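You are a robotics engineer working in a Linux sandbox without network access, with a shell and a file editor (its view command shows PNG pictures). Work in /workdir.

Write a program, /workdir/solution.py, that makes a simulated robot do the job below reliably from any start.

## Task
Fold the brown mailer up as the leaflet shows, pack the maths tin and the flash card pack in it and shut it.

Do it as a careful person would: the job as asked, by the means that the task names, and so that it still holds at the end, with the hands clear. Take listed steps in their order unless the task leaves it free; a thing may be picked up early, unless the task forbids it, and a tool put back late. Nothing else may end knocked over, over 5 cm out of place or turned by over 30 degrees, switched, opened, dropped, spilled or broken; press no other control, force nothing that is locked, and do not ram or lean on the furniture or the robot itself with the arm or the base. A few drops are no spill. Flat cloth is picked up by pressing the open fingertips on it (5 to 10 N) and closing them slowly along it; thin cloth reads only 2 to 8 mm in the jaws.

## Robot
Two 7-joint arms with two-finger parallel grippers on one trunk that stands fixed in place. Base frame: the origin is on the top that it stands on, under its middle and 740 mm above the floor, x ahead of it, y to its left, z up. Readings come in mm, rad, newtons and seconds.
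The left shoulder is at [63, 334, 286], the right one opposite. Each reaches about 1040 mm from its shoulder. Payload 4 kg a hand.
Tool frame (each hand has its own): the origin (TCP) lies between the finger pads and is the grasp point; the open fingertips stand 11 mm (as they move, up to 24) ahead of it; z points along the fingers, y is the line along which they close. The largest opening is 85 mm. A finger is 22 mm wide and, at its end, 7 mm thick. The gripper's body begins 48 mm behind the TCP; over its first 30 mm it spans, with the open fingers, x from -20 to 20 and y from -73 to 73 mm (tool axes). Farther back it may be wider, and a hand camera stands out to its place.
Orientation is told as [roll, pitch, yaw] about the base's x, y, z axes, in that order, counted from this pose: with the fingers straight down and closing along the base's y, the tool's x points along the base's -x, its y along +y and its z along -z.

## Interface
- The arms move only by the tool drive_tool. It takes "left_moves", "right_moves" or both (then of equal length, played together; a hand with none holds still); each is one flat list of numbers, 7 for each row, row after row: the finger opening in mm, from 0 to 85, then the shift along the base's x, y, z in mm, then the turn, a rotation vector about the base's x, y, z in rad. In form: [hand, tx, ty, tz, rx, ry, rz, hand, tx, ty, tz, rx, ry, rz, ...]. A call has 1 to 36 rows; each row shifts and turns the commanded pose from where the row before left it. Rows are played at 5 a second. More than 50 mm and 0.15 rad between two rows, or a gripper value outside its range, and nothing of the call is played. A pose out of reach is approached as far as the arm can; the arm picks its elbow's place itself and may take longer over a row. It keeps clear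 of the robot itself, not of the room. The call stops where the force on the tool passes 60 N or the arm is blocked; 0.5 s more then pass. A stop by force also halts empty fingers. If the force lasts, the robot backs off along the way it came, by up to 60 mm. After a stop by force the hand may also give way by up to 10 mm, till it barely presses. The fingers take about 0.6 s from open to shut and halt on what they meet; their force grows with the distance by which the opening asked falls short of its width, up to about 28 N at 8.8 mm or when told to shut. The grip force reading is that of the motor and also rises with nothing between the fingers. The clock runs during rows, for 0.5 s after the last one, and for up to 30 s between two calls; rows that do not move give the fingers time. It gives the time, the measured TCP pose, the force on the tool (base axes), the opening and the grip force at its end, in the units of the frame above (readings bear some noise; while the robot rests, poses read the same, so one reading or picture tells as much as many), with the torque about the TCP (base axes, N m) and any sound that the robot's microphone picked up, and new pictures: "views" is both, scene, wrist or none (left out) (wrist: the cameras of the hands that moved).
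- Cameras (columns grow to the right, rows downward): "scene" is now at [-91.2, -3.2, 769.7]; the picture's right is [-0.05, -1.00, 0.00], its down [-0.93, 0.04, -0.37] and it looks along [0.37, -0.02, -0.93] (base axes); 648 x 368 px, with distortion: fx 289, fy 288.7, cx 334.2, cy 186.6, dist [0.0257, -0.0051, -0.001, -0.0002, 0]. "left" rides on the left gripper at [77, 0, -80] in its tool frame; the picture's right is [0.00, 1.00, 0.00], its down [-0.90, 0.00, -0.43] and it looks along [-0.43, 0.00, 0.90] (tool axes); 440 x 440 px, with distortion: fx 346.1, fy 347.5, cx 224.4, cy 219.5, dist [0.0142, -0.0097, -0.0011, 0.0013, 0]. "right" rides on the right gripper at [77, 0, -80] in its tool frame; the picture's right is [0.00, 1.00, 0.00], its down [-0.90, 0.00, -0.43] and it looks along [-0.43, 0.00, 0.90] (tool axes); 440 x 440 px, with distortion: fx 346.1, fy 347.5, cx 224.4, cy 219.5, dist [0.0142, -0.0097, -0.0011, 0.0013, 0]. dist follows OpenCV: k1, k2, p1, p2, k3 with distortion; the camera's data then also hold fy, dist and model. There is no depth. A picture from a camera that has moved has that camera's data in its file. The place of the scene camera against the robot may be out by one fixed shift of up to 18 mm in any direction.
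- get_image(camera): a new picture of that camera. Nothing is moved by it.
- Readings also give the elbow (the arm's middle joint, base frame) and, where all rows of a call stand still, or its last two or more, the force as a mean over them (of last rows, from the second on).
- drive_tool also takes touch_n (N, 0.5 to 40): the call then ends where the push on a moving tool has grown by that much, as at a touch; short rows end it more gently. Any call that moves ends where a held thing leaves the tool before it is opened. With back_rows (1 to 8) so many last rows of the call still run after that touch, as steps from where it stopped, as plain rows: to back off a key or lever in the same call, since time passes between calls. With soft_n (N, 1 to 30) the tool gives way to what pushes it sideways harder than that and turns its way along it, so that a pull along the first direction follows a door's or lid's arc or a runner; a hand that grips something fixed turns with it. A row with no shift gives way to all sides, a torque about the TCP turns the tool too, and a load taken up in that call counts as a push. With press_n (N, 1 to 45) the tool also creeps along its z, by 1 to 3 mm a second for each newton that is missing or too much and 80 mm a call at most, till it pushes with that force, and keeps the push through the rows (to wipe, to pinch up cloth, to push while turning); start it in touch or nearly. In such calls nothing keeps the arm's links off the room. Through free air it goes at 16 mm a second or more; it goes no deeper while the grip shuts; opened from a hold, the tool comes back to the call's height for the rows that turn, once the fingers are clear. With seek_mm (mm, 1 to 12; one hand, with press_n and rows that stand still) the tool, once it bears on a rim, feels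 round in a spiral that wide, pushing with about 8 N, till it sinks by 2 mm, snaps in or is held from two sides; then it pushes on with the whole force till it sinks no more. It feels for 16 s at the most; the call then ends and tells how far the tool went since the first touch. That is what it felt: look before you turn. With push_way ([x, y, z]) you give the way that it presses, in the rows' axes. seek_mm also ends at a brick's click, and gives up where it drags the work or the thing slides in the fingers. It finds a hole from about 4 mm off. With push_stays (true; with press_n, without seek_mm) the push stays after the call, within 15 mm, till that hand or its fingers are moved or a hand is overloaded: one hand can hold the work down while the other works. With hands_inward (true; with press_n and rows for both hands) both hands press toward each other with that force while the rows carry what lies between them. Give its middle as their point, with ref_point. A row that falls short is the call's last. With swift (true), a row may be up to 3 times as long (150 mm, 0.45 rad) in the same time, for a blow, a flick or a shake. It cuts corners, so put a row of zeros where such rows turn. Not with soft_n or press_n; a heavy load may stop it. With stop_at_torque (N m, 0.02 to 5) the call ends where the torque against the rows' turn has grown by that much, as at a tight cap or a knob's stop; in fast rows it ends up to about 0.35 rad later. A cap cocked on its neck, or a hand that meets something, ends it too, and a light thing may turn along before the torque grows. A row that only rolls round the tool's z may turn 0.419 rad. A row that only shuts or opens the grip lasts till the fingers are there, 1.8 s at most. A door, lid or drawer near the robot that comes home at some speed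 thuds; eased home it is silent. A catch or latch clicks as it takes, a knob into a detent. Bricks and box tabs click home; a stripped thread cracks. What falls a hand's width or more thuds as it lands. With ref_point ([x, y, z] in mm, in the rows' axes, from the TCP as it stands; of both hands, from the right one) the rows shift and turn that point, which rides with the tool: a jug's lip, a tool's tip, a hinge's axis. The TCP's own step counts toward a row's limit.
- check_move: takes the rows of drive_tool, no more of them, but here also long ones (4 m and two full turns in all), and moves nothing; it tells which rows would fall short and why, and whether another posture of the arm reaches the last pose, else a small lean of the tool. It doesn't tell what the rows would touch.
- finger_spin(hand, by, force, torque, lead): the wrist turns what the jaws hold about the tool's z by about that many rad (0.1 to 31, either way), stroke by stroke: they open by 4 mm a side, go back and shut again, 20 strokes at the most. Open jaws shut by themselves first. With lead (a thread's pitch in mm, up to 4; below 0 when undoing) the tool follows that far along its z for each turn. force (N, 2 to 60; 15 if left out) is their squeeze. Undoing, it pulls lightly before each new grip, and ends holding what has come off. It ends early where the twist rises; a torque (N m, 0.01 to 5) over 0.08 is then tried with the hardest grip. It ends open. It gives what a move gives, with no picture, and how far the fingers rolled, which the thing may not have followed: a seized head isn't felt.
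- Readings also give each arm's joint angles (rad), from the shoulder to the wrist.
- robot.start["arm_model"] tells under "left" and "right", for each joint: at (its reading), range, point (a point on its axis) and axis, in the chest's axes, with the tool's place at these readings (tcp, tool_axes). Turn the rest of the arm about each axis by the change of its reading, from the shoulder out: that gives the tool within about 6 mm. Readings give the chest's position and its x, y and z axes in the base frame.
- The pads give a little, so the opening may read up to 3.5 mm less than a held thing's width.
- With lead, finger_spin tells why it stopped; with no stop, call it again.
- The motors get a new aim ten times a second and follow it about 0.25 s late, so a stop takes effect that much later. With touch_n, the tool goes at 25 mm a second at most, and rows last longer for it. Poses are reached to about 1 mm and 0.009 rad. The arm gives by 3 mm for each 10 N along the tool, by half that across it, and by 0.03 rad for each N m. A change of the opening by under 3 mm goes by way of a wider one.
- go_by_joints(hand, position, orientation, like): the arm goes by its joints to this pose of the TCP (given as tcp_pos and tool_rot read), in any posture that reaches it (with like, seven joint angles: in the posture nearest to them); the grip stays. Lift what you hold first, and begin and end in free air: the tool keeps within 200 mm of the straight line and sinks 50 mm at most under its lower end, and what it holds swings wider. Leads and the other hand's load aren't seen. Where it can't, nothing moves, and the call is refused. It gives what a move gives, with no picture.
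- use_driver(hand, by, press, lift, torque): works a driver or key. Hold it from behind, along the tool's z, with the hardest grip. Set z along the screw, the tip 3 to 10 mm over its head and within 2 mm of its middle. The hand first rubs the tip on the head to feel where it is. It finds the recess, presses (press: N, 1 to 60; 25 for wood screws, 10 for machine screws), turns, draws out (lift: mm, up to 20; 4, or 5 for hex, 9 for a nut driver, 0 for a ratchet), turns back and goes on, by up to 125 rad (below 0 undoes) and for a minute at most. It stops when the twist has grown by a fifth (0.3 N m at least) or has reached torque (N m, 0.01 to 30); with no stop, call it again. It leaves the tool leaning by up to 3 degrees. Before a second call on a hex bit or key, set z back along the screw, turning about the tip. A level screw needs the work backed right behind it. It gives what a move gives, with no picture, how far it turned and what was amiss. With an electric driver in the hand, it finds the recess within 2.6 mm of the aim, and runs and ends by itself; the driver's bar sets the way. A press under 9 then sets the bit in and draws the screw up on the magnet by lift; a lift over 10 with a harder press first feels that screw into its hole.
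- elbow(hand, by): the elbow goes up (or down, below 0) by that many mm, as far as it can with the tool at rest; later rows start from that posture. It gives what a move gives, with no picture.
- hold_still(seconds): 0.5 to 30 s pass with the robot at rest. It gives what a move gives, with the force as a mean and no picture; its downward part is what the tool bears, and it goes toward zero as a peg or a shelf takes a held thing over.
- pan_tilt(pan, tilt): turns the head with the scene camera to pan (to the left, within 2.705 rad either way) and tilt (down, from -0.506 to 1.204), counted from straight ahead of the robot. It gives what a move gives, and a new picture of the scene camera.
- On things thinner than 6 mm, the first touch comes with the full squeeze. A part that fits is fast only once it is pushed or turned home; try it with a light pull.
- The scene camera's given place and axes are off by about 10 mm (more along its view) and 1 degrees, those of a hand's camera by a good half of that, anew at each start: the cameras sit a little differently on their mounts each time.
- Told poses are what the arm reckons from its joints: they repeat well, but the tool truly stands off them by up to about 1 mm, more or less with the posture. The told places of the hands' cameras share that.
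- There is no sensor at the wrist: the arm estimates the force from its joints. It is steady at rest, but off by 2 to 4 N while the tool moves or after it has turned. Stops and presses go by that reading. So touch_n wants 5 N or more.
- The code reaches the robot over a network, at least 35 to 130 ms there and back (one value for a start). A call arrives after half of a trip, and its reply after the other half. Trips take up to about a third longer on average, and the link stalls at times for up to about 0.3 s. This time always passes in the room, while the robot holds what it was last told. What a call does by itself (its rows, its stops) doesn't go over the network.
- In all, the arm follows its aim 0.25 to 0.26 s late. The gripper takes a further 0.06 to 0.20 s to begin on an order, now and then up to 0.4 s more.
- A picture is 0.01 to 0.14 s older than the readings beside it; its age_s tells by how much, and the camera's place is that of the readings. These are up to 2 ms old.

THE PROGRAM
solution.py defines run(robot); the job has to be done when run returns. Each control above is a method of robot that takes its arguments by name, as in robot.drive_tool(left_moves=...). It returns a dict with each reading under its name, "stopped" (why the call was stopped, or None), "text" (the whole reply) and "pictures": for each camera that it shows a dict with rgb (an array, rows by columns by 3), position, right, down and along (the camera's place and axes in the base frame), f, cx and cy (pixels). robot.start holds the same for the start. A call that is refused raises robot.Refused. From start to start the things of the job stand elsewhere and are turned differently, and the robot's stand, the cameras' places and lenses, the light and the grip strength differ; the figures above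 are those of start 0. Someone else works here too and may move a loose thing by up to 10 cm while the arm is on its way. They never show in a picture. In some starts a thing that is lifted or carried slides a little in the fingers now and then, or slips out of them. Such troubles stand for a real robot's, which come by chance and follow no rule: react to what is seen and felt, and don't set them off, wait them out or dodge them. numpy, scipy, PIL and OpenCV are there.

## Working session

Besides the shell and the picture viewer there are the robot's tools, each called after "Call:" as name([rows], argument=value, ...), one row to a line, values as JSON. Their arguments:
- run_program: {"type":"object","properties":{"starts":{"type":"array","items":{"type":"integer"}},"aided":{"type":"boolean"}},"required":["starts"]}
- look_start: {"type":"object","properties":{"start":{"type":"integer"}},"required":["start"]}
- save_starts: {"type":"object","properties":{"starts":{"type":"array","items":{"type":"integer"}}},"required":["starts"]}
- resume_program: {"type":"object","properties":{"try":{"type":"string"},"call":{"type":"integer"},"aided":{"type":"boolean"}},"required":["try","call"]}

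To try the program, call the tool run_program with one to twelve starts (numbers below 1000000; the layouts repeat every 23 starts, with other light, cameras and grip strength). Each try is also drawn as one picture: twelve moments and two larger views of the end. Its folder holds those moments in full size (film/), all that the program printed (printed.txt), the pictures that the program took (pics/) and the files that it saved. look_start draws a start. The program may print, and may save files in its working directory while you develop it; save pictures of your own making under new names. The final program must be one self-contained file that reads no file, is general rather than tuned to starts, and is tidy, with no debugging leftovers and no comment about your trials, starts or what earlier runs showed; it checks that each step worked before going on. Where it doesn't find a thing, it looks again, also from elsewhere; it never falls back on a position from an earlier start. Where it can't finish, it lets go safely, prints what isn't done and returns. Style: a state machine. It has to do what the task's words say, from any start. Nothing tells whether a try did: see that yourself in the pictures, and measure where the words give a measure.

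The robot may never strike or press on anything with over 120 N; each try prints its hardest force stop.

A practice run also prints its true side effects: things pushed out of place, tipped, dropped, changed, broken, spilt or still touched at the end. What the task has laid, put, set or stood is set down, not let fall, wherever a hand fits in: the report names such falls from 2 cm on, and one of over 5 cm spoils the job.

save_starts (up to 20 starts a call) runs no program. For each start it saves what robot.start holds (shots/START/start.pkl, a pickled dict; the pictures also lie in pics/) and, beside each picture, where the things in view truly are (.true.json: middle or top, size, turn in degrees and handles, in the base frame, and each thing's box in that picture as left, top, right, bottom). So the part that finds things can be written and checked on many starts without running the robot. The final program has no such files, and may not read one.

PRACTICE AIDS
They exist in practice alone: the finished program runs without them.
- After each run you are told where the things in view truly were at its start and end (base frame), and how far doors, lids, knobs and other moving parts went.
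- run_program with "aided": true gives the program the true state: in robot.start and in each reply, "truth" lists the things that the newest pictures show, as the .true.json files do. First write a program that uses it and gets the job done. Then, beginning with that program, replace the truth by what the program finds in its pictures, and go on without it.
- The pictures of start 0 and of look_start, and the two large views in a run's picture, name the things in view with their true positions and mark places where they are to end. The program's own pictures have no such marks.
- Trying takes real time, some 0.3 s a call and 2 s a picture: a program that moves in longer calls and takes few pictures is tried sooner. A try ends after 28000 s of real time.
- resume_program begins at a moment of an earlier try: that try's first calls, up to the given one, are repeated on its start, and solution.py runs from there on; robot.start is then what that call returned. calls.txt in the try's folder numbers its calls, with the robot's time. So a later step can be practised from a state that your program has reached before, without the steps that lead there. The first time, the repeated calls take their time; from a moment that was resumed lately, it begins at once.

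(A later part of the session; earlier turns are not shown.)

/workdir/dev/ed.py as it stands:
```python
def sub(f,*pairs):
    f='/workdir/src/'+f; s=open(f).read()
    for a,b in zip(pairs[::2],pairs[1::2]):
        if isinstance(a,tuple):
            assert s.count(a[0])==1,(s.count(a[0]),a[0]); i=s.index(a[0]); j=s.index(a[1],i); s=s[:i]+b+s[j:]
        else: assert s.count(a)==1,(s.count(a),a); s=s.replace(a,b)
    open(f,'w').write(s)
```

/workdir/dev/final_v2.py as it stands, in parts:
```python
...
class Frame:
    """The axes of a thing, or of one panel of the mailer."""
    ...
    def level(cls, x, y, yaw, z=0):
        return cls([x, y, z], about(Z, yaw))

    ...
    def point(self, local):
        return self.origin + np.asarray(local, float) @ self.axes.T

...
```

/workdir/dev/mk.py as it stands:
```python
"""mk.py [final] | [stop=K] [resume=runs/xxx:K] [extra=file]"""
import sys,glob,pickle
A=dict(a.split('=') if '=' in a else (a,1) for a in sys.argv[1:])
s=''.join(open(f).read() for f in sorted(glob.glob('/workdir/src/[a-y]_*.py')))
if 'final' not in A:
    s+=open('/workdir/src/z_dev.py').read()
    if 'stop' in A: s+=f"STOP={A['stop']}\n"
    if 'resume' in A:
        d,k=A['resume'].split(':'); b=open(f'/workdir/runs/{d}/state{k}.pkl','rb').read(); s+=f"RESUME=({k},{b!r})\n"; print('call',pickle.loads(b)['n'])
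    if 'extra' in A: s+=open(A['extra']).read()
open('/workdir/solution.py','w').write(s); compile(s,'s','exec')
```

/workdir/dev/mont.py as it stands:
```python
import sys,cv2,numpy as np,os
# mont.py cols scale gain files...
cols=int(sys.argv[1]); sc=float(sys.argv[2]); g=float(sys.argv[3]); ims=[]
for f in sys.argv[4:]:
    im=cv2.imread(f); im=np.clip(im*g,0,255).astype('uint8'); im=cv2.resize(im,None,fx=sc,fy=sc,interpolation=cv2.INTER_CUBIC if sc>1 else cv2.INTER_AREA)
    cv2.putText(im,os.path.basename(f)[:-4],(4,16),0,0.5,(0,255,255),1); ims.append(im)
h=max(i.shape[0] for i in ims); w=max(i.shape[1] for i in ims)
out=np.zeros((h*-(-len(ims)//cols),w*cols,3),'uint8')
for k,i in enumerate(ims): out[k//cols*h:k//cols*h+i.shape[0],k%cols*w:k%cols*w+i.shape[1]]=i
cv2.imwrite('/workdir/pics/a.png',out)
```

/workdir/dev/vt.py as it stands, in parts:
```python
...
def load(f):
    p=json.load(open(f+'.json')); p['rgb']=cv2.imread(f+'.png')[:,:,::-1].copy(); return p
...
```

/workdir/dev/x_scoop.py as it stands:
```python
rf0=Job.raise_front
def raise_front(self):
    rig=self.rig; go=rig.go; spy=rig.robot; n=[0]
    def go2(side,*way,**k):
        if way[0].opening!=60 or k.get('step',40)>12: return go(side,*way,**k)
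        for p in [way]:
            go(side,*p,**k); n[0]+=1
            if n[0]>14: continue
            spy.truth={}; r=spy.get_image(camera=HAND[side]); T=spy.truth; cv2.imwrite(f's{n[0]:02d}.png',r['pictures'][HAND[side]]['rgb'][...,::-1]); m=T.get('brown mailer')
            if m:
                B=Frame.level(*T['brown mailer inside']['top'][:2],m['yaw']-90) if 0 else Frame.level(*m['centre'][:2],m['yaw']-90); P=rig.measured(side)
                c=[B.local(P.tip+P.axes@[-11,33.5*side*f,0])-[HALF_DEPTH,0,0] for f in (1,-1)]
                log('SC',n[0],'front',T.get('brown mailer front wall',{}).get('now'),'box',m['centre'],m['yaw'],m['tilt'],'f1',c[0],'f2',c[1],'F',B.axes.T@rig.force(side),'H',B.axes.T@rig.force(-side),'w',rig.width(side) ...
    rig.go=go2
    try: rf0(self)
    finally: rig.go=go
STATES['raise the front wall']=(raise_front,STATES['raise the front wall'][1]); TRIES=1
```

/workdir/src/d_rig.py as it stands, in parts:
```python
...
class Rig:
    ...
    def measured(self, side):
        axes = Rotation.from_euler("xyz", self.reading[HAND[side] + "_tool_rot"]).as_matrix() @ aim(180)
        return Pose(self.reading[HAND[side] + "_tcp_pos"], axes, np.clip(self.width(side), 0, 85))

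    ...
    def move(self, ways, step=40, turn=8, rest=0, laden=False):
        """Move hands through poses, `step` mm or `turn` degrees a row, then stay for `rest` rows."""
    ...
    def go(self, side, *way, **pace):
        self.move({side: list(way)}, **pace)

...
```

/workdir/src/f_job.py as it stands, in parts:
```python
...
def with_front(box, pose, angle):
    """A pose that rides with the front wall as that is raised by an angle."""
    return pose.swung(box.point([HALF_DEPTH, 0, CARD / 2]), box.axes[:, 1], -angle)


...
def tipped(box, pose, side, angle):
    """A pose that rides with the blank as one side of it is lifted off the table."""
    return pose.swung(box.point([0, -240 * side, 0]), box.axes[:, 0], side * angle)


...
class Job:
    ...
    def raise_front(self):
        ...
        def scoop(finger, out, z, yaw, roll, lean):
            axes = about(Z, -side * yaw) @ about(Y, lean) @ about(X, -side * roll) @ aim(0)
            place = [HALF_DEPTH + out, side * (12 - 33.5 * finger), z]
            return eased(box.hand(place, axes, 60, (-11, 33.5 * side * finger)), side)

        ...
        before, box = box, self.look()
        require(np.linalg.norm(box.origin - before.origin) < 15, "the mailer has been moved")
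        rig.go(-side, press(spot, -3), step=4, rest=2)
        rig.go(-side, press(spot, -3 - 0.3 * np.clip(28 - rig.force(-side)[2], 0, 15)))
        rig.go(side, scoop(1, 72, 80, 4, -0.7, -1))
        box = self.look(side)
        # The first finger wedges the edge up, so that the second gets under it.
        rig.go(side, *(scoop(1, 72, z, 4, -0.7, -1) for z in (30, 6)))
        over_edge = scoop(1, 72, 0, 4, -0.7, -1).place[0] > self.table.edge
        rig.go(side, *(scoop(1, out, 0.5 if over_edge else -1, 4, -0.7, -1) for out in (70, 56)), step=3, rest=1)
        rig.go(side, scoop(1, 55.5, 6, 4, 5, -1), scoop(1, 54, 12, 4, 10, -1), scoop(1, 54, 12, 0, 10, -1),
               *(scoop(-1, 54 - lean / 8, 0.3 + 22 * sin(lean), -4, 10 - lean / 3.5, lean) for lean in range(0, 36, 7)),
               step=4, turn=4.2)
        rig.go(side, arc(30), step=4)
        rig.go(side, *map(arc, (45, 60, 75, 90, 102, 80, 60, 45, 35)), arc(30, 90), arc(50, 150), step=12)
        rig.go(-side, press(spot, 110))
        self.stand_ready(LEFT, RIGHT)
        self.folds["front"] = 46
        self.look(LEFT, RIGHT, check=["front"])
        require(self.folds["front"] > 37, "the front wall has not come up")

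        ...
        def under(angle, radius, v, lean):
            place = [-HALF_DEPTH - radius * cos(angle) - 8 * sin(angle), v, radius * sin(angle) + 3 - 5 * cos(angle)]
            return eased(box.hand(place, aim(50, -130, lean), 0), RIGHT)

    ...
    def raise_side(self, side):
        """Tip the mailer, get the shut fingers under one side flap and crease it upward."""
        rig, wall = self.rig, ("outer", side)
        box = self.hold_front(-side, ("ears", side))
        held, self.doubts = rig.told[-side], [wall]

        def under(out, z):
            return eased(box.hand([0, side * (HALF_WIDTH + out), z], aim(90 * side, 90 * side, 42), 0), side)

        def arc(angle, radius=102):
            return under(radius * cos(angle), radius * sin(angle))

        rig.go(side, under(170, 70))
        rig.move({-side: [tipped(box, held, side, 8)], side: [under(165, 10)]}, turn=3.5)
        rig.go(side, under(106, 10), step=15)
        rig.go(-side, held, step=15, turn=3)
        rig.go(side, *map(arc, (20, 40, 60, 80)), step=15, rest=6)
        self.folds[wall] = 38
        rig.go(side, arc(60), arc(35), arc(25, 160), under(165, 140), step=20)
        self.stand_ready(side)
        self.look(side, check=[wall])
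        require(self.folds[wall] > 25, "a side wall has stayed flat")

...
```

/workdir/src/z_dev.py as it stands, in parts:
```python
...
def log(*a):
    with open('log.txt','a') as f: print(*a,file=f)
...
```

```bash
cd /workdir; d=$(ls -d runs/*|sort -V|tail -1); echo $d; grep -E '^SC|LOOK' $d/log.txt | cut -c1-200; for d in runs/087_* runs/088_* runs/092_*; do echo "${d#runs/} $(grep -E 'raise_front:10(4[1-9]|5[01])' $d/log.txt | head -7 | awk '{printf "%s %s | ", $6, $10}')"; done | cut -c1-140
```

```text
runs/093_start78
44 LOOK 3 0.88 167,-83,11 err 0,-1,0
46 LOOK 1 0.98 167,-84,11 err 0,-2,0
51 LOOK 2 0.86 167,-84,11 err 0,-2,0
SC 1 front 1.1 box [167.0, -82.0, 2.0] 101.0 0 f1 [62.8 19.5  2. ] f2 [ 66.5 -47.4   2.8] F [ 4.3 -2.   0.6] H [-0.9  4.7 26.6] w 59.7
SC 2 front 0.0 box [163.0, -84.0, 2.0] 100.0 0 f1 [58.7 23.2 14.1] f2 [ 55.1 -43.7  14.1] F [-3.8 -1.7 -0.3] H [-4.1  1.9 26.3] w 60.0
SC 3 front 0.0 box [163.0, -84.0, 2.0] 100.0 0 f1 [48.3 23.2 26.2] f2 [ 49.4 -43.7  26.2] F [-4.2  0.3  0.4] H [-4.   2.1 26.5] w 60.0
SC 4 front 0.0 box [163.0, -84.0, 2.0] 100.0 0 f1 [101.5  23.1 115.9] f2 [102.5 -43.8 115.8] F [-3.8 -0.1  0.3] H [-4.   2.  26.2] w 60.0
67 LOOK 3 0.89 164,-84,10 err 0,-1,0
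087_start46 r 1,0,-1 | r 10,4,1 | r 8,1,-1 | r 7,4,-3 | r 1,2,0 | l 1,-1,-2 | 
087_start48 l 0,0,2 | l 8,-1,1 | l 5,2,-1 | l 8,0,0 | l 1,1,2 | r 0,1,-1 | 
087_start49 l 1,-1,5 | l 12,2,4 | l 6,2,2 | l 6,3,1 | l 3,-1,4 | r 1,-3,0 | 
087_start50 r -4,0,-4 | r 7,-1,-4 | r -1,0,-7 | r 1,0,-6 | r -4,2,-5 | l 4,-2,5 | 
087_start51 l -2,0,4 | l 7,-6,2 | l 2,0,1 | l 5,-1,1 | l -1,-1,2 | r -1,0,0 | 
087_start52 l -2,-1,1 | l 7,1,1 | l 2,-2,-1 | l 3,0,-4 | l -2,-4,-1 | r -2,1,2 | 
087_start53 l 2,-1,4 | l 13,4,3 | l 5,2,0 | l 8,4,0 | l 2,-2,3 | r -4,0,0 | 
087_start54 r 0,1,2 | r 9,-3,3 | r 5,0,2 | r 7,-2,2 | r 0,1,6 | l 2,0,0 | 
087_start55 r -5,1,3 | r 5,-1,0 | r 0,1,0 | r 3,0,2 | r -4,0,4 | l 2,1,-1 | 
087_start56 l -2,0,-1 | l 9,-1,-1 | l 3,0,-4 | l 7,-2,-3 | l 1,-1,1 | r -1,2,0 | 
087_start57 l 3,2,-9 | l 14,0,-8 | l 5,0,-11 | l 6,3,-14 | l 1,4,-12 | r -2,0,-1 | 
088_start58 l -3,0,5 | l 6,3,2 | l 1,2,1 | l 3,3,2 | l -2,-2,3 | r -1,0,-1 | 
088_start59 l 3,-1,1 | l 10,-3,-1 | l 5,1,-2 | l 8,-1,-2 | l 1,-1,-1 | r 1,2,-2 | 
088_start60 l 5,0,-2 | l 15,0,-3 | l 5,1,-4 | l 9,1,-4 | l 2,1,-2 | r 1,-2,0 | 
088_start61 l 0,-2,1 | l 9,-2,1 | l 4,-3,-3 | l 8,-3,0 | l 0,-1,2 | r -1,-1,-2 | 
088_start62 l 0,-1,-3 | l 12,0,-3 | l 4,-1,-3 | l 7,1,-3 | l -2,-3,-3 | r 0,-2,-3 | 
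088_start64 l 1,-1,-2 | l 12,4,-2 | l 5,1,-2 | l 9,3,-4 | l -1,0,-2 | r -4,-2,1 | 
088_start65 l -2,-2,1 | l 8,5,2 | l 0,0,0 | l 2,2,0 | l -4,0,3 | r 0,4,0 | 
088_start66 l -1,4,-5 | l 10,8,-5 | l 3,5,-7 | l 7,6,-6 | l -1,1,-5 | r -3,-1,-6 | 
088_start67 r 2,-2,2 | r 11,3,0 | r 6,-3,0 | r 10,-1,-2 | r 2,-3,-1 | l 0,-2,0 | 
088_start68 l 0,2,-1 | l 10,1,-1 | l 4,2,-4 | l 8,1,-3 | l 1,1,0 | r -1,-2,2 | 
092_start69 l -6,8,28 | r -6,2,1 | r -6,2,-2 | r 2,7,1 | r -2,1,0 | r 1,0,0 | 
092_start71 r -4,-8,23 | l 4,2,-5 | l 4,0,-4 | l 12,-1,-4 | l 8,3,-9 | l 11,3,-8 | 
092_start78 l -1,6,27 | r -5,-2,-1 | r -6,-3,-1 | r 3,-3,0 | r 4,-2,-2 | r -4,-2,1 | l -1,5,25 | 
092_start87 r -4,6,24 | l 0,-2,-1 | l -1,-3,-1 | l 12,2,0 | l 3,-1,-5 | l 6,-1,-3 | 
```

```bash
cd /workdir/dev; python3 - <<'E'
exec(open('final_v2.py').read())
import pickle,glob
for f in sorted(glob.glob('../runs/08[78]_*/state2.pkl')+glob.glob('../runs/092_*/state2.pkl')):
    d=pickle.load(open(f,'rb')); m=d['m']; box=Frame.level(m['x'],m['y'],m['yaw']); side=1 if m['y']>-10 else -1
    e=[box.point([129.3,side*(12-33.5*k),0])[0] for k in (1,-1)]
    s=int(f.split('start')[1][:2]); print(f"L{s%23} edge {d['t']['edge']:.0f} gap {d['t']['edge']-e[0]:.0f},{d['t']['edge']-e[1]:.0f}",end=' | ')
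E
python3 mont.py 2 1.3 1.3 ../runs/093_start78/s01.png ../runs/093_start78/s02.png
```

```text
L0 edge 400 gap 118,83 | L2 edge 400 gap 6,-7 | L3 edge 395 gap 8,28 | L4 edge 345 gap 19,33 | L5 edge 400 gap 35,7 | L6 edge 350 gap 8,14 | L7 edge 345 gap 57,76 | L8 edge 445 gap 57,61 | L9 edge 295 gap 5,-8 | L10 edge 345 gap 74,63 | L11 edge 345 gap 78,72 | L12 edge 395 gap -12,8 | L13 edge 395 gap 80,55 | L14 edge 395 gap 66,55 | L15 edge 400 gap 48,28 | L16 edge 395 gap 94,106 | L18 edge 300 gap 6,18 | L19 edge 395 gap 77,104 | L20 edge 395 gap 50,77 | L21 edge 395 gap 54,24 | L22 edge 345 gap 63,59 | L0 edge 400 gap 119,83 | L2 edge 395 gap 2,-12 | L9 edge 300 gap 10,-3 | L18 edge 295 gap 2,14 | 
```

View /workdir/pics/a.png

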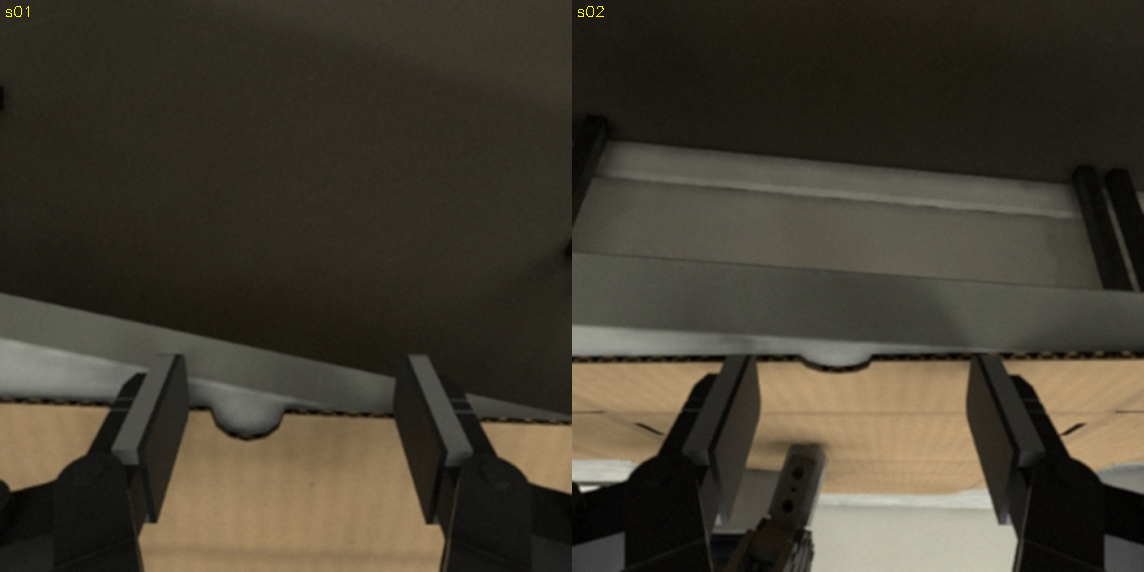

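```bash
cd /workdir/dev; python3 - <<'E'
from ed import sub
sub('f_job.py',
('''        over_edge = scoop(1, 72, 0, 4''','''        rig.go(side, scoop(1, 55.5'''),
'''        over_edge = scoop(1, 72, 0, 4, -0.7, -1).place[0] > self.table.edge
        gliding = 0.8 + rig.told[side].place[2] - rig.measured(side).place[2] if over_edge else -1
        rig.go(side, *(scoop(1, out, z, 4, -0.7, -1) for out, z in ((70, gliding), (62, gliding), (61, -1), (56, -1))),
               step=3, rest=1)
''',
'''        rig.move({-side: [tipped(box, held, side, 8)], side: [under(165, 10)]}, turn=3.5)
''','''        rig.move({-side: [tipped(box, with_front(box, held, -8), side, 8)], side: [under(165, 10)]}, turn=3.5)
''')
E
python3 mk.py resume=092_start78:2 stop=7 extra=x_scoop.py
```

```text
call 39
```

Call:
resume_program(try="092_start78", call=39, aided=true)

```text
start 78: the program ran to its end; ended at 323 s after 128 calls; force stops 0; side effects: kit box front is still touched; picture: runs/094_start78/film.png
truly, at the start (base frame, mm): brown mailer middle [167.0, -82.0, 2.0], turned 101.0 degrees; maths tin middle [177.0, -522.0, 9.0], turned 64.0 degrees; brown mailer inside top [163.0, -82.0, 3.0], turned 101.0 degrees; flash card pack middle [74.0, 208.0, 9.0], turned -142.0 degrees; brown mailer front wall middle [263.0, -63.0, 2.0], turned to 0.0 degrees (shut 90.0, open 0.0); brown mailer left front ear middle [288.0, -195.0, 2.0], turned to -0.0 degrees (shut 90.0, open 0.0); brown mailer right front ear middle [236.0, 69.0, 2.0], turned to -0.0 degrees (shut 90.0, open 0.0)
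truly, at the end (base frame, mm): brown mailer middle [225.0, -6.0, 2.0], turned 120.0 degrees; maths tin middle [177.0, -522.0, 9.0], turned 64.0 degrees; brown mailer inside top [222.0, -8.0, 3.0], turned 120.0 degrees; flash card pack middle [240.0, 343.0, 9.0], turned -30.0 degrees; brown mailer right front ear middle [203.0, 105.0, 32.0], turned to 85.2 degrees (shut 90.0, open 0.0); brown mailer front wall middle [283.0, 28.0, 33.0], turned to 89.4 degrees (shut 90.0, open 0.0); brown mailer right outer wall middle [158.0, 109.0, 21.0], turned to 36.9 degrees (shut 90.0, open 0.0); brown mailer right wall top middle [143.0, 133.0, 42.0], turned to 1.2 degrees (shut 90.0, open 0.0); brown mailer right back ear middle [122.0, 62.0, 42.0], turned to 78.6 degrees (shut 90.0, open 0.0); brown mailer right inner wall middle [130.0, 156.0, 63.0], turned to 1.3 degrees (shut 90.0, open 0.0); brown mailer back wall middle [155.0, -47.0, 30.0], turned to 63.0 degrees (shut 90.0, open 0.0); brown mailer left inner wall middle [319.0, -167.0, 65.0], turned to 1.3 degrees (shut 90.0, open 0.0); brown mailer left front ear middle [311.0, -80.0, 32.0], turned to 85.3 degrees (shut 90.0, open 0.0); brown mailer left wall top middle [306.0, -145.0, 43.0], turned to 1.3 degrees (shut 90.0, open 0.0); brown mailer right lid wing middle [56.0, 35.0, 117.0], turned to 1.0 degrees (shut 90.0, open 0.0); brown mailer lid middle [117.0, -69.0, 115.0], turned to -0.3 degrees (shut 90.0, open 0.0)
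truly, parts that move: brown mailer front wall turns from 90 (shut) to 0 (open) degrees: 0 at the start, 0 to 89.9 on the way, 89.4 at the end; brown mailer left front ear turns from 90 (shut) to 0 (open) degrees: -0 at the start, -0 to 150.7 on the way, 85.3 at the end; brown mailer right front ear turns from 90 (shut) to 0 (open) degrees: -0 at the start, -0 to 152.4 on the way, 85.2 at the end; brown mailer right inner wall turns from 90 (shut) to 0 (open) degrees: 0 at the start, 0 to 6 on the way, 1.3 at the end; brown mailer right wall top turns from 90 (shut) to 0 (open) degrees: 0 at the start, 0 to 6.8 on the way, 1.2 at the end; brown mailer right outer wall turns from 90 (shut) to 0 (open) degrees: 0 at the start, 0 to 80.8 on the way, 36.9 at the end; brown mailer left wall top turns from 90 (shut) to 0 (open) degrees: 0 at the start, 0 to 7.2 on the way, 1.3 at the end; brown mailer left inner wall turns from 90 (shut) to 0 (open) degrees: 0 at the start, 0 to 6.4 on the way, 1.3 at the end
The mailer is folded, packed and shut.
```

```bash
cd /workdir; d=$(ls -d runs/*|sort -V|tail -1); echo $d; grep -E '^SC|!!' $d/log.txt | cut -c1-200; awk '/^== 6/{f=1} f' $d/log.txt | grep -E 'LOOK|raise_side:114[4-7]' | cut -c1-200
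```

```text
runs/094_start78
SC 1 front 0.2 box [166.0, -82.0, 2.0] 101.0 0 f1 [63.1 18.8  0.3] f2 [ 66.7 -48.1   1. ] F [ 3.9 -0.8  0.6] H [-2.   4.9 26.7] w 60.0
SC 2 front 17.9 box [164.0, -84.0, 2.0] 100.0 0 f1 [59.5 21.4 12.6] f2 [ 56.1 -45.5  12.5] F [-1.6 -1.4 -3. ] H [-3.5  2.2 25.8] w 60.0
SC 3 front 30.0 box [164.0, -84.0, 2.0] 100.0 0 f1 [51.  21.7 24.9] f2 [ 51.7 -45.3  25. ] F [ 1.6 -1.  -1.6] H [-3.2  2.4 25.9] w 60.0
SC 4 front 43.8 box [164.0, -84.0, 2.0] 100.0 0 f1 [100.3  22.9 115.4] f2 [101.3 -44.1 115.4] F [-3.4  0.2 -0.1] H [-3.4  2.2 25.5] w 60.0
137 LOOK 2 0.79 232,12,-26 err 2,0,-1 front=89/90 back=61/61 feL=83/84 beL=82 feR=82/82 beR=85/78
138 . 274.4 dr raise_side:1144 l p 357,277,87 F 0,-3,1 w 0.0 q -17,41,3,114,-34,62,-18 
139 . 275.8 dr raise_side:1145 l p 355,273,26 F 0,-3,3 w 0.0 q -18,50,1,115,-37,54,-13 r p 256,-102,75 F -3,0,1 w 2.9 q 17,25,-21,142,-54,8,-97 
140 . 277.1 dr raise_side:1146 l p 330,219,27 F -1,-1,1 w 0.0 q -14,48,-3,122,-43,47,-13 
141 . 278.8 dr raise_side:1147 r p 254,-91,56 F -3,-2,3 w 2.9 q 57,26,11,139,-45,11,-118 
146 LOOK 2 0.94 231,10,-25 err 4,0,0 front=90/89 back=61/61 feL=82/85 beL=82 oL=38 feR=82/82 beR=84/78
149 LOOK 1 0.99 227,-3,0 err 1,-3,0 front=89/89 back=62/62 feL=82/85 beL=82/79 oL=39/38 feR=82/82 beR=82/78
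158 LOOK 2 0.77 225,-8,30 err 0,-1,0 front=91/89 back=62/62 feL=82/85 beL=81/79 oL=40/37 feR=81/82 beR=82/78
159 . 308.9 dr raise_side:1144 r p 370,-261,89 F -6,0,0 w 0.0 q -18,43,-4,110,-30,63,-23 
160 . 310.5 dr raise_side:1145 l p 252,95,77 F -1,-2,1 w 2.9 q 16,26,-30,136,10,16,8 r p 367,-256,29 F -5,1,0 w 0.0 q -18,50,-5,111,-32,55,-19 
161 . 311.9 dr raise_side:1146 r p 338,-207,30 F -3,-4,1 w 0.0 q -15,49,-8,118,-36,47,-19 
162 . 313.3 dr raise_side:1147 l p 250,84,54 F 0,0,8 w 2.9 q 42,29,-13,131,16,21,-8 
167 LOOK 2 0.87 224,-7,30 err -1,-1,0 front=91/89 back=63/63 feL=82/85 beL=82/79 oL=40/37 feR=82/85 beR=82 oR=39
```

```bash
cd /workdir/dev; python3 mk.py; cat > sum.sh <<'E'
cd /workdir; N=$(ls -d runs/*|sort -V|tail -1|cut -d_ -f1); for d in ${N}_*; do echo "${d#runs/} $(grep -E 'click|thud' $d/log.txt | awk '{printf "%s%s ", $5, /thud/?"(thud)":""}') $(for n in maths flash; do grep "MOVED.* $n" $d/log.txt | tail -1 | sed 's/.*>//' | tr '\n' ' '; done)"; grep -E '!!|rot off' $d/log.txt | grep -v 'left the tool' | cut -c1-170; done
E
```

```text
(no output)
```

Call:
run_program(starts=[94,95,96,98,101,104,110,93,109,114,102,99], aided=true)

```text
start 94: the program ran to its end; ended at 649 s after 330 calls; force stops 0; side effects: none; picture: runs/095_start94/film.png
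truly, at the start (base frame, mm): brown mailer middle [272.0, 168.0, 2.0], turned 78.0 degrees; maths tin middle [133.0, -154.0, 9.0], turned 113.0 degrees; brown mailer inside top [268.0, 169.0, 3.0], turned 78.0 degrees; flash card pack middle [221.0, 508.0, 9.0], turned 16.0 degrees; brown mailer left front ear middle [339.0, 16.0, 2.0], turned to -0.0 degrees (shut 90.0, open 0.0); brown mailer front wall middle [368.0, 148.0, 2.0], turned to 0.0 degrees (shut 90.0, open 0.0); brown mailer left outer wall middle [243.0, 31.0, 2.0], turned to 0.0 degrees (shut 90.0, open 0.0); brown mailer left wall top middle [236.0, -3.0, 2.0], turned to 0.0 degrees (shut 90.0, open 0.0); brown mailer left inner wall middle [229.0, -37.0, 2.0], turned to 0.0 degrees (shut 90.0, open 0.0); brown mailer left back ear middle [150.0, 56.0, 2.0], turned to 0.0 degrees (shut 90.0, open 0.0); brown mailer right front ear middle [394.0, 280.0, 2.0], turned to -0.0 degrees (shut 90.0, open 0.0); brown mailer back wall middle [176.0, 188.0, 2.0], turned to -0.0 degrees (shut 90.0, open 0.0); brown mailer right outer wall middle [301.0, 305.0, 2.0], turned to 0.0 degrees (shut 90.0, open 0.0); brown mailer right inner wall middle [315.0, 373.0, 2.0], turned to 0.0 degrees (shut 90.0, open 0.0); brown mailer right wall top middle [308.0, 339.0, 2.0], turned to 0.0 degrees (shut 90.0, open 0.0); brown mailer left lid wing middle [55.0, 90.0, 2.0], turned to 0.0 degrees (shut 90.0, open 0.0)
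truly, at the end (base frame, mm): brown mailer middle [235.0, 5.0, 2.0], turned 50.0 degrees; brown mailer right wall top middle [302.0, 85.0, 64.0], turned to 92.4 degrees (shut 90.0, open 0.0); brown mailer right outer wall middle [304.0, 88.0, 33.0], turned to 89.5 degrees (shut 90.0, open 0.0); brown mailer right lid wing middle [293.0, 76.0, 43.0], turned to 103.2 degrees (shut 90.0, open 0.0); brown mailer right inner wall middle [300.0, 82.0, 33.0], turned to 86.9 degrees (shut 90.0, open 0.0); brown mailer right front ear middle [332.0, 60.0, 34.0], turned to 89.5 degrees (shut 90.0, open 0.0); brown mailer front wall middle [288.0, -40.0, 33.0], turned to 85.1 degrees (shut 90.0, open 0.0); brown mailer tuck flap middle [283.0, -36.0, 40.0], turned to 88.3 degrees (shut 90.0, open 0.0); brown mailer left front ear middle [197.0, -101.0, 34.0], turned to 89.5 degrees (shut 90.0, open 0.0); brown mailer lid middle [232.0, 7.0, 66.0], turned to 90.3 degrees (shut 90.0, open 0.0); brown mailer left wall top middle [167.0, -76.0, 64.0], turned to 93.2 degrees (shut 90.0, open 0.0); brown mailer left lid wing middle [174.0, -65.0, 43.0], turned to 101.6 degrees (shut 90.0, open 0.0); brown mailer left inner wall middle [170.0, -73.0, 33.0], turned to 86.1 degrees (shut 90.0, open 0.0); brown mailer left outer wall middle [165.0, -78.0, 33.0], turned to 89.6 degrees (shut 90.0, open 0.0); brown mailer back wall middle [183.0, 48.0, 33.0], turned to 88.3 degrees (shut 90.0, open 0.0)
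truly, parts that move: brown mailer left front ear turns from 90 (shut) to 0 (open) degrees: -0 at the start, -0 to 151.7 on the way, 89.5 at the end; brown mailer front wall turns from 90 (shut) to 0 (open) degrees: 0 at the start, 0 to 90.1 on the way, 85.1 at the end; brown mailer left outer wall turns from 90 (shut) to 0 (open) degrees: 0 at the start, 0 to 90.4 on the way, 89.6 at the end; brown mailer left wall top turns from 90 (shut) to 0 (open) degrees: 0 at the start, 0 to 99.1 on the way, 93.2 at the end; brown mailer left inner wall turns from 90 (shut) to 0 (open) degrees: 0 at the start, 0 to 109.5 on the way, 86.1 at the end; brown mailer left back ear turns from 90 (shut) to 0 (open) degrees: 0 at the start, -0.8 to 144.6 on the way, 89.6 at the end; brown mailer right front ear turns from 90 (shut) to 0 (open) degrees: -0 at the start, -0 to 152.2 on the way, 89.5 at the end; brown mailer back wall turns from 90 (shut) to 0 (open) degrees: -0 at the start, -0 to 134.7 on the way, 88.3 at the end
The mailer is folded, packed and shut.

start 95: the program ran to its end; ended at 674 s after 351 calls; force stops 0; side effects: none; picture: runs/095_start95/film.png
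truly, at the start (base frame, mm): brown mailer middle [257.0, 50.0, 2.0], turned 107.0 degrees; maths tin middle [205.0, -326.0, 9.0], turned -59.0 degrees; brown mailer inside top [253.0, 49.0, 3.0], turned 107.0 degrees; flash card pack middle [205.0, 343.0, 9.0], turned 14.0 degrees; brown mailer left front ear middle [389.0, -50.0, 2.0], turned to -0.0 degrees (shut 90.0, open 0.0); brown mailer right front ear middle [310.0, 207.0, 2.0], turned to -0.0 degrees (shut 90.0, open 0.0); brown mailer left inner wall middle [318.0, -150.0, 2.0], turned to 0.0 degrees (shut 90.0, open 0.0); brown mailer left wall top middle [308.0, -117.0, 2.0], turned to 0.0 degrees (shut 90.0, open 0.0); brown mailer left outer wall middle [298.0, -84.0, 2.0], turned to 0.0 degrees (shut 90.0, open 0.0); brown mailer front wall middle [350.0, 79.0, 2.0], turned to 0.0 degrees (shut 90.0, open 0.0); brown mailer right wall top middle [205.0, 217.0, 2.0], turned to 0.0 degrees (shut 90.0, open 0.0); brown mailer right inner wall middle [195.0, 250.0, 2.0], turned to 0.0 degrees (shut 90.0, open 0.0); brown mailer right outer wall middle [216.0, 184.0, 2.0], turned to 0.0 degrees (shut 90.0, open 0.0); brown mailer left back ear middle [204.0, -107.0, 2.0], turned to 0.0 degrees (shut 90.0, open 0.0)
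truly, at the end (base frame, mm): brown mailer middle [231.0, 0.0, 2.0], turned 52.0 degrees; brown mailer right wall top middle [295.0, 84.0, 64.0], turned to 92.9 degrees (shut 90.0, open 0.0); brown mailer right outer wall middle [297.0, 86.0, 33.0], turned to 89.6 degrees (shut 90.0, open 0.0); brown mailer right inner wall middle [293.0, 81.0, 33.0], turned to 86.4 degrees (shut 90.0, open 0.0); brown mailer right lid wing middle [286.0, 73.0, 43.0], turned to 103.2 degrees (shut 90.0, open 0.0); brown mailer right front ear middle [326.0, 60.0, 34.0], turned to 89.5 degrees (shut 90.0, open 0.0); brown mailer front wall middle [285.0, -42.0, 33.0], turned to 85.2 degrees (shut 90.0, open 0.0); brown mailer tuck flap middle [280.0, -38.0, 38.0], turned to 88.7 degrees (shut 90.0, open 0.0); brown mailer left front ear middle [197.0, -107.0, 34.0], turned to 89.5 degrees (shut 90.0, open 0.0); brown mailer left wall top middle [166.0, -83.0, 64.0], turned to 94.0 degrees (shut 90.0, open 0.0); brown mailer lid middle [228.0, 2.0, 66.0], turned to 90.0 degrees (shut 90.0, open 0.0); brown mailer left lid wing middle [174.0, -72.0, 42.0], turned to 101.4 degrees (shut 90.0, open 0.0); brown mailer left inner wall middle [168.0, -80.0, 33.0], turned to 85.3 degrees (shut 90.0, open 0.0); brown mailer left outer wall middle [164.0, -85.0, 33.0], turned to 89.6 degrees (shut 90.0, open 0.0); brown mailer back wall middle [177.0, 41.0, 33.0], turned to 89.1 degrees (shut 90.0, open 0.0)
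truly, parts that move: brown mailer left front ear turns from 90 (shut) to 0 (open) degrees: -0 at the start, -0 to 150.9 on the way, 89.5 at the end; brown mailer right front ear turns from 90 (shut) to 0 (open) degrees: -0 at the start, -0 to 152.5 on the way, 89.5 at the end; brown mailer left inner wall turns from 90 (shut) to 0 (open) degrees: 0 at the start, 0 to 103 on the way, 85.3 at the end; brown mailer left wall top turns from 90 (shut) to 0 (open) degrees: 0 at the start, 0 to 98.2 on the way, 94 at the end; brown mailer left outer wall turns from 90 (shut) to 0 (open) degrees: 0 at the start, 0 to 90.3 on the way, 89.6 at the end; brown mailer front wall turns from 90 (shut) to 0 (open) degrees: 0 at the start, 0 to 90 on the way, 85.2 at the end; brown mailer right wall top turns from 90 (shut) to 0 (open) degrees: 0 at the start, 0 to 97.6 on the way, 92.9 at the end; brown mailer right inner wall turns from 90 (shut) to 0 (open) degrees: 0 at the start, 0 to 108.9 on the way, 86.4 at the end
The mailer is folded, packed and shut.

start 96: the program ran to its end; ended at 701 s after 349 calls; force stops 0; side effects: none; picture: runs/095_start96/film.png
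truly, at the start (base frame, mm): brown mailer middle [196.0, -13.0, 2.0], turned 78.0 degrees; maths tin middle [194.0, -336.0, 9.0], turned -101.0 degrees; brown mailer inside top [192.0, -12.0, 3.0], turned 78.0 degrees; flash card pack middle [193.0, 400.0, 9.0], turned -164.0 degrees; brown mailer right front ear middle [319.0, 99.0, 2.0], turned to -0.0 degrees (shut 90.0, open 0.0); brown mailer left front ear middle [263.0, -165.0, 2.0], turned to -0.0 degrees (shut 90.0, open 0.0); brown mailer right inner wall middle [240.0, 192.0, 2.0], turned to 0.0 degrees (shut 90.0, open 0.0); brown mailer front wall middle [292.0, -33.0, 2.0], turned to 0.0 degrees (shut 90.0, open 0.0); brown mailer right wall top middle [232.0, 158.0, 2.0], turned to 0.0 degrees (shut 90.0, open 0.0); brown mailer right outer wall middle [225.0, 124.0, 2.0], turned to 0.0 degrees (shut 90.0, open 0.0); brown mailer left outer wall middle [167.0, -150.0, 2.0], turned to 0.0 degrees (shut 90.0, open 0.0); brown mailer left wall top middle [160.0, -184.0, 2.0], turned to 0.0 degrees (shut 90.0, open 0.0); brown mailer left inner wall middle [153.0, -218.0, 2.0], turned to 0.0 degrees (shut 90.0, open 0.0); brown mailer right back ear middle [130.0, 139.0, 2.0], turned to 0.0 degrees (shut 90.0, open 0.0)
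truly, at the end (base frame, mm): brown mailer middle [235.0, 1.0, 2.0], turned 55.0 degrees; brown mailer right wall top middle [295.0, 87.0, 65.0], turned to 88.2 degrees (shut 90.0, open 0.0); brown mailer right outer wall middle [297.0, 90.0, 33.0], turned to 89.5 degrees (shut 90.0, open 0.0); brown mailer right inner wall middle [293.0, 84.0, 34.0], turned to 91.2 degrees (shut 90.0, open 0.0); brown mailer right front ear middle [327.0, 64.0, 34.0], turned to 89.5 degrees (shut 90.0, open 0.0); brown mailer right lid wing middle [287.0, 76.0, 43.0], turned to 103.2 degrees (shut 90.0, open 0.0); brown mailer tuck flap middle [286.0, -36.0, 40.0], turned to 89.1 degrees (shut 90.0, open 0.0); brown mailer front wall middle [291.0, -39.0, 33.0], turned to 84.8 degrees (shut 90.0, open 0.0); brown mailer left front ear middle [206.0, -108.0, 34.0], turned to 89.5 degrees (shut 90.0, open 0.0); brown mailer left wall top middle [174.0, -85.0, 64.0], turned to 91.6 degrees (shut 90.0, open 0.0); brown mailer left lid wing middle [181.0, -75.0, 43.0], turned to 101.3 degrees (shut 90.0, open 0.0); brown mailer lid middle [233.0, 2.0, 66.0], turned to 89.5 degrees (shut 90.0, open 0.0); brown mailer left inner wall middle [176.0, -82.0, 33.0], turned to 87.8 degrees (shut 90.0, open 0.0); brown mailer left outer wall middle [172.0, -88.0, 33.0], turned to 89.5 degrees (shut 90.0, open 0.0); brown mailer back wall middle [180.0, 39.0, 33.0], turned to 89.1 degrees (shut 90.0, open 0.0)
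truly, parts that move: brown mailer right front ear turns from 90 (shut) to 0 (open) degrees: -0 at the start, -0 to 152.1 on the way, 89.5 at the end; brown mailer left front ear turns from 90 (shut) to 0 (open) degrees: -0 at the start, -0 to 152.7 on the way, 89.5 at the end; brown mailer right inner wall turns from 90 (shut) to 0 (open) degrees: 0 at the start, 0 to 109.8 on the way, 91.2 at the end; brown mailer front wall turns from 90 (shut) to 0 (open) degrees: 0 at the start, 0 to 90 on the way, 84.8 at the end; brown mailer right wall top turns from 90 (shut) to 0 (open) degrees: 0 at the start, 0 to 94.7 on the way, 88.2 at the end; brown mailer right outer wall turns from 90 (shut) to 0 (open) degrees: 0 at the start, 0 to 90.4 on the way, 89.5 at the end; brown mailer left outer wall turns from 90 (shut) to 0 (open) degrees: 0 at the start, -0.1 to 90.4 on the way, 89.5 at the end; brown mailer left wall top turns from 90 (shut) to 0 (open) degrees: 0 at the start, 0 to 99.3 on the way, 91.6 at the end
The mailer is folded, packed and shut.

start 98: the program ran to its end; ended at 619 s after 313 calls; force stops 0; side effects: none; picture: runs/095_start98/film.png
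truly, at the start (base frame, mm): brown mailer middle [211.0, 50.0, 2.0], turned 96.0 degrees; maths tin middle [217.0, -380.0, 9.0], turned 85.0 degrees; brown mailer inside top [207.0, 49.0, 3.0], turned 96.0 degrees; flash card pack middle [216.0, 397.0, 9.0], turned -144.0 degrees; brown mailer right front ear middle [294.0, 193.0, 2.0], turned to -0.0 degrees (shut 90.0, open 0.0); brown mailer left front ear middle [320.0, -75.0, 2.0], turned to -0.0 degrees (shut 90.0, open 0.0); brown mailer front wall middle [308.0, 59.0, 2.0], turned to 0.0 degrees (shut 90.0, open 0.0); brown mailer right wall top middle [194.0, 224.0, 2.0], turned to 0.0 degrees (shut 90.0, open 0.0); brown mailer right outer wall middle [198.0, 189.0, 2.0], turned to 0.0 degrees (shut 90.0, open 0.0); brown mailer right inner wall middle [191.0, 258.0, 2.0], turned to 0.0 degrees (shut 90.0, open 0.0); brown mailer left wall top middle [228.0, -124.0, 2.0], turned to 0.0 degrees (shut 90.0, open 0.0); brown mailer left outer wall middle [224.0, -90.0, 2.0], turned to 0.0 degrees (shut 90.0, open 0.0); brown mailer left inner wall middle [231.0, -158.0, 2.0], turned to 0.0 degrees (shut 90.0, open 0.0); brown mailer right back ear middle [102.0, 175.0, 2.0], turned to 0.0 degrees (shut 90.0, open 0.0); brown mailer back wall middle [113.0, 40.0, 2.0], turned to -0.0 degrees (shut 90.0, open 0.0); brown mailer left back ear middle [128.0, -94.0, 2.0], turned to 0.0 degrees (shut 90.0, open 0.0)
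truly, at the end (base frame, mm): brown mailer middle [236.0, 2.0, 2.0], turned 53.0 degrees; brown mailer right wall top middle [300.0, 85.0, 64.0], turned to 91.7 degrees (shut 90.0, open 0.0); brown mailer right outer wall middle [302.0, 88.0, 33.0], turned to 89.5 degrees (shut 90.0, open 0.0); brown mailer right lid wing middle [290.0, 75.0, 44.0], turned to 103.2 degrees (shut 90.0, open 0.0); brown mailer right inner wall middle [297.0, 82.0, 33.0], turned to 87.7 degrees (shut 90.0, open 0.0); brown mailer right front ear middle [331.0, 61.0, 34.0], turned to 89.5 degrees (shut 90.0, open 0.0); brown mailer tuck flap middle [286.0, -36.0, 40.0], turned to 88.5 degrees (shut 90.0, open 0.0); brown mailer front wall middle [291.0, -40.0, 33.0], turned to 85.0 degrees (shut 90.0, open 0.0); brown mailer left front ear middle [203.0, -106.0, 34.0], turned to 89.5 degrees (shut 90.0, open 0.0); brown mailer left wall top middle [172.0, -82.0, 64.0], turned to 92.8 degrees (shut 90.0, open 0.0); brown mailer lid middle [233.0, 4.0, 66.0], turned to 90.0 degrees (shut 90.0, open 0.0); brown mailer left lid wing middle [179.0, -71.0, 43.0], turned to 101.1 degrees (shut 90.0, open 0.0); brown mailer left inner wall middle [174.0, -79.0, 33.0], turned to 86.6 degrees (shut 90.0, open 0.0); brown mailer left outer wall middle [170.0, -85.0, 33.0], turned to 89.5 degrees (shut 90.0, open 0.0); brown mailer back wall middle [182.0, 42.0, 33.0], turned to 88.3 degrees (shut 90.0, open 0.0)
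truly, parts that move: brown mailer right front ear turns from 90 (shut) to 0 (open) degrees: -0 at the start, -0 to 150.9 on the way, 89.5 at the end; brown mailer left front ear turns from 90 (shut) to 0 (open) degrees: -0 at the start, -0 to 150.7 on the way, 89.5 at the end; brown mailer front wall turns from 90 (shut) to 0 (open) degrees: 0 at the start, 0 to 90 on the way, 85 at the end; brown mailer right wall top turns from 90 (shut) to 0 (open) degrees: 0 at the start, 0 to 96.6 on the way, 91.7 at the end; brown mailer right outer wall turns from 90 (shut) to 0 (open) degrees: 0 at the start, 0 to 90.4 on the way, 89.5 at the end; brown mailer right inner wall turns from 90 (shut) to 0 (open) degrees: 0 at the start, 0 to 108.2 on the way, 87.7 at the end; brown mailer left wall top turns from 90 (shut) to 0 (open) degrees: 0 at the start, 0 to 99 on the way, 92.8 at the end; brown mailer left outer wall turns from 90 (shut) to 0 (open) degrees: 0 at the start, 0 to 90.4 on the way, 89.5 at the end
The mailer is folded, packed and shut.

start 101: the program ran to its end; ended at 659 s after 349 calls; force stops 0; side effects: none; picture: runs/095_start101/film.png
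truly, at the start (base frame, mm): brown mailer middle [167.0, -82.0, 2.0], turned 101.0 degrees; maths tin middle [177.0, -522.0, 9.0], turned 64.0 degrees; brown mailer inside top [163.0, -82.0, 3.0], turned 101.0 degrees; flash card pack middle [74.0, 208.0, 9.0], turned -142.0 degrees; brown mailer front wall middle [263.0, -63.0, 2.0], turned to 0.0 degrees (shut 90.0, open 0.0); brown mailer left front ear middle [288.0, -195.0, 2.0], turned to -0.0 degrees (shut 90.0, open 0.0); brown mailer right front ear middle [236.0, 69.0, 2.0], turned to -0.0 degrees (shut 90.0, open 0.0)
truly, at the end (base frame, mm): brown mailer middle [224.0, 3.0, 2.0], turned 53.0 degrees; brown mailer right wall top middle [287.0, 88.0, 65.0], turned to 89.5 degrees (shut 90.0, open 0.0); brown mailer right outer wall middle [289.0, 90.0, 33.0], turned to 89.5 degrees (shut 90.0, open 0.0); brown mailer right front ear middle [319.0, 64.0, 34.0], turned to 89.5 degrees (shut 90.0, open 0.0); brown mailer right lid wing middle [278.0, 77.0, 44.0], turned to 103.2 degrees (shut 90.0, open 0.0); brown mailer right inner wall middle [285.0, 85.0, 34.0], turned to 89.8 degrees (shut 90.0, open 0.0); brown mailer tuck flap middle [275.0, -34.0, 41.0], turned to 88.6 degrees (shut 90.0, open 0.0); brown mailer front wall middle [280.0, -38.0, 33.0], turned to 84.6 degrees (shut 90.0, open 0.0); brown mailer left front ear middle [193.0, -105.0, 34.0], turned to 89.5 degrees (shut 90.0, open 0.0); brown mailer left wall top middle [162.0, -81.0, 65.0], turned to 89.6 degrees (shut 90.0, open 0.0); brown mailer lid middle [222.0, 5.0, 67.0], turned to 89.7 degrees (shut 90.0, open 0.0); brown mailer left lid wing middle [168.0, -70.0, 44.0], turned to 101.1 degrees (shut 90.0, open 0.0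); brown mailer left outer wall middle [160.0, -84.0, 33.0], turned to 89.5 degrees (shut 90.0, open 0.0); brown mailer back wall middle [170.0, 43.0, 33.0], turned to 88.3 degrees (shut 90.0, open 0.0)
truly, parts that move: brown mailer front wall turns from 90 (shut) to 0 (open) degrees: 0 at the start, 0 to 90 on the way, 84.6 at the end; brown mailer left front ear turns from 90 (shut) to 0 (open) degrees: -0 at the start, -0 to 151.4 on the way, 89.5 at the end; brown mailer right front ear turns from 90 (shut) to 0 (open) degrees: -0 at the start, -0 to 152.7 on the way, 89.5 at the end; brown mailer right outer wall turns from 90 (shut) to 0 (open) degrees: 0 at the start, 0 to 90.4 on the way, 89.5 at the end; brown mailer right wall top turns from 90 (shut) to 0 (open) degrees: 0 at the start, 0 to 93.2 on the way, 89.5 at the end; brown mailer right inner wall turns from 90 (shut) to 0 (open) degrees: 0 at the start, 0 to 110.1 on the way, 89.8 at the end; brown mailer right back ear turns from 90 (shut) to 0 (open) degrees: 0 at the start, 0 to 146.1 on the way, 89.6 at the end; brown mailer back wall turns from 90 (shut) to 0 (open) degrees: -0 at the start, -0 to 133.8 on the way, 88.3 at the end
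The mailer is folded, packed and shut.

start 104: the program ran to its end; ended at 640 s after 332 calls; force stops 0; side effects: none; picture: runs/095_start104/film.png
truly, at the start (base frame, mm): brown mailer middle [277.0, 90.0, 2.0], turned 107.0 degrees; maths tin middle [68.0, -205.0, 9.0], turned 10.0 degrees; brown mailer inside top [274.0, 89.0, 3.0], turned 107.0 degrees; flash card pack middle [339.0, 395.0, 9.0], turned 94.0 degrees; brown mailer left front ear middle [410.0, -10.0, 2.0], turned to -0.0 degrees (shut 90.0, open 0.0); brown mailer left outer wall middle [319.0, -44.0, 2.0], turned to 0.0 degrees (shut 90.0, open 0.0); brown mailer left wall top middle [329.0, -77.0, 2.0], turned to 0.0 degrees (shut 90.0, open 0.0); brown mailer left inner wall middle [340.0, -110.0, 2.0], turned to 0.0 degrees (shut 90.0, open 0.0); brown mailer left back ear middle [225.0, -68.0, 2.0], turned to 0.0 degrees (shut 90.0, open 0.0); brown mailer front wall middle [371.0, 119.0, 2.0], turned to 0.0 degrees (shut 90.0, open 0.0); brown mailer back wall middle [184.0, 61.0, 2.0], turned to -0.0 degrees (shut 90.0, open 0.0); brown mailer left lid wing middle [126.0, -83.0, 2.0], turned to 0.0 degrees (shut 90.0, open 0.0); brown mailer right front ear middle [330.0, 247.0, 2.0], turned to -0.0 degrees (shut 90.0, open 0.0); brown mailer lid middle [92.0, 32.0, 2.0], turned to -0.0 degrees (shut 90.0, open 0.0); brown mailer right outer wall middle [236.0, 224.0, 2.0], turned to 0.0 degrees (shut 90.0, open 0.0); brown mailer right back ear middle [145.0, 190.0, 2.0], turned to 0.0 degrees (shut 90.0, open 0.0)
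truly, at the end (base frame, mm): brown mailer middle [231.0, 1.0, 2.0], turned 54.0 degrees; brown mailer right wall top middle [293.0, 86.0, 65.0], turned to 89.9 degrees (shut 90.0, open 0.0); brown mailer right outer wall middle [295.0, 89.0, 33.0], turned to 89.5 degrees (shut 90.0, open 0.0); brown mailer right inner wall middle [291.0, 83.0, 34.0], turned to 89.4 degrees (shut 90.0, open 0.0); brown mailer right lid wing middle [283.0, 76.0, 43.0], turned to 103.2 degrees (shut 90.0, open 0.0); brown mailer right front ear middle [325.0, 63.0, 34.0], turned to 89.5 degrees (shut 90.0, open 0.0); brown mailer front wall middle [288.0, -40.0, 33.0], turned to 84.7 degrees (shut 90.0, open 0.0); brown mailer tuck flap middle [282.0, -36.0, 40.0], turned to 87.3 degrees (shut 90.0, open 0.0); brown mailer left front ear middle [202.0, -108.0, 34.0], turned to 89.5 degrees (shut 90.0, open 0.0); brown mailer left wall top middle [170.0, -85.0, 65.0], turned to 89.7 degrees (shut 90.0, open 0.0); brown mailer lid middle [228.0, 3.0, 66.0], turned to 91.0 degrees (shut 90.0, open 0.0); brown mailer left lid wing middle [175.0, -73.0, 43.0], turned to 101.2 degrees (shut 90.0, open 0.0); brown mailer left outer wall middle [168.0, -87.0, 33.0], turned to 89.5 degrees (shut 90.0, open 0.0); brown mailer back wall middle [176.0, 41.0, 33.0], turned to 87.4 degrees (shut 90.0, open 0.0)
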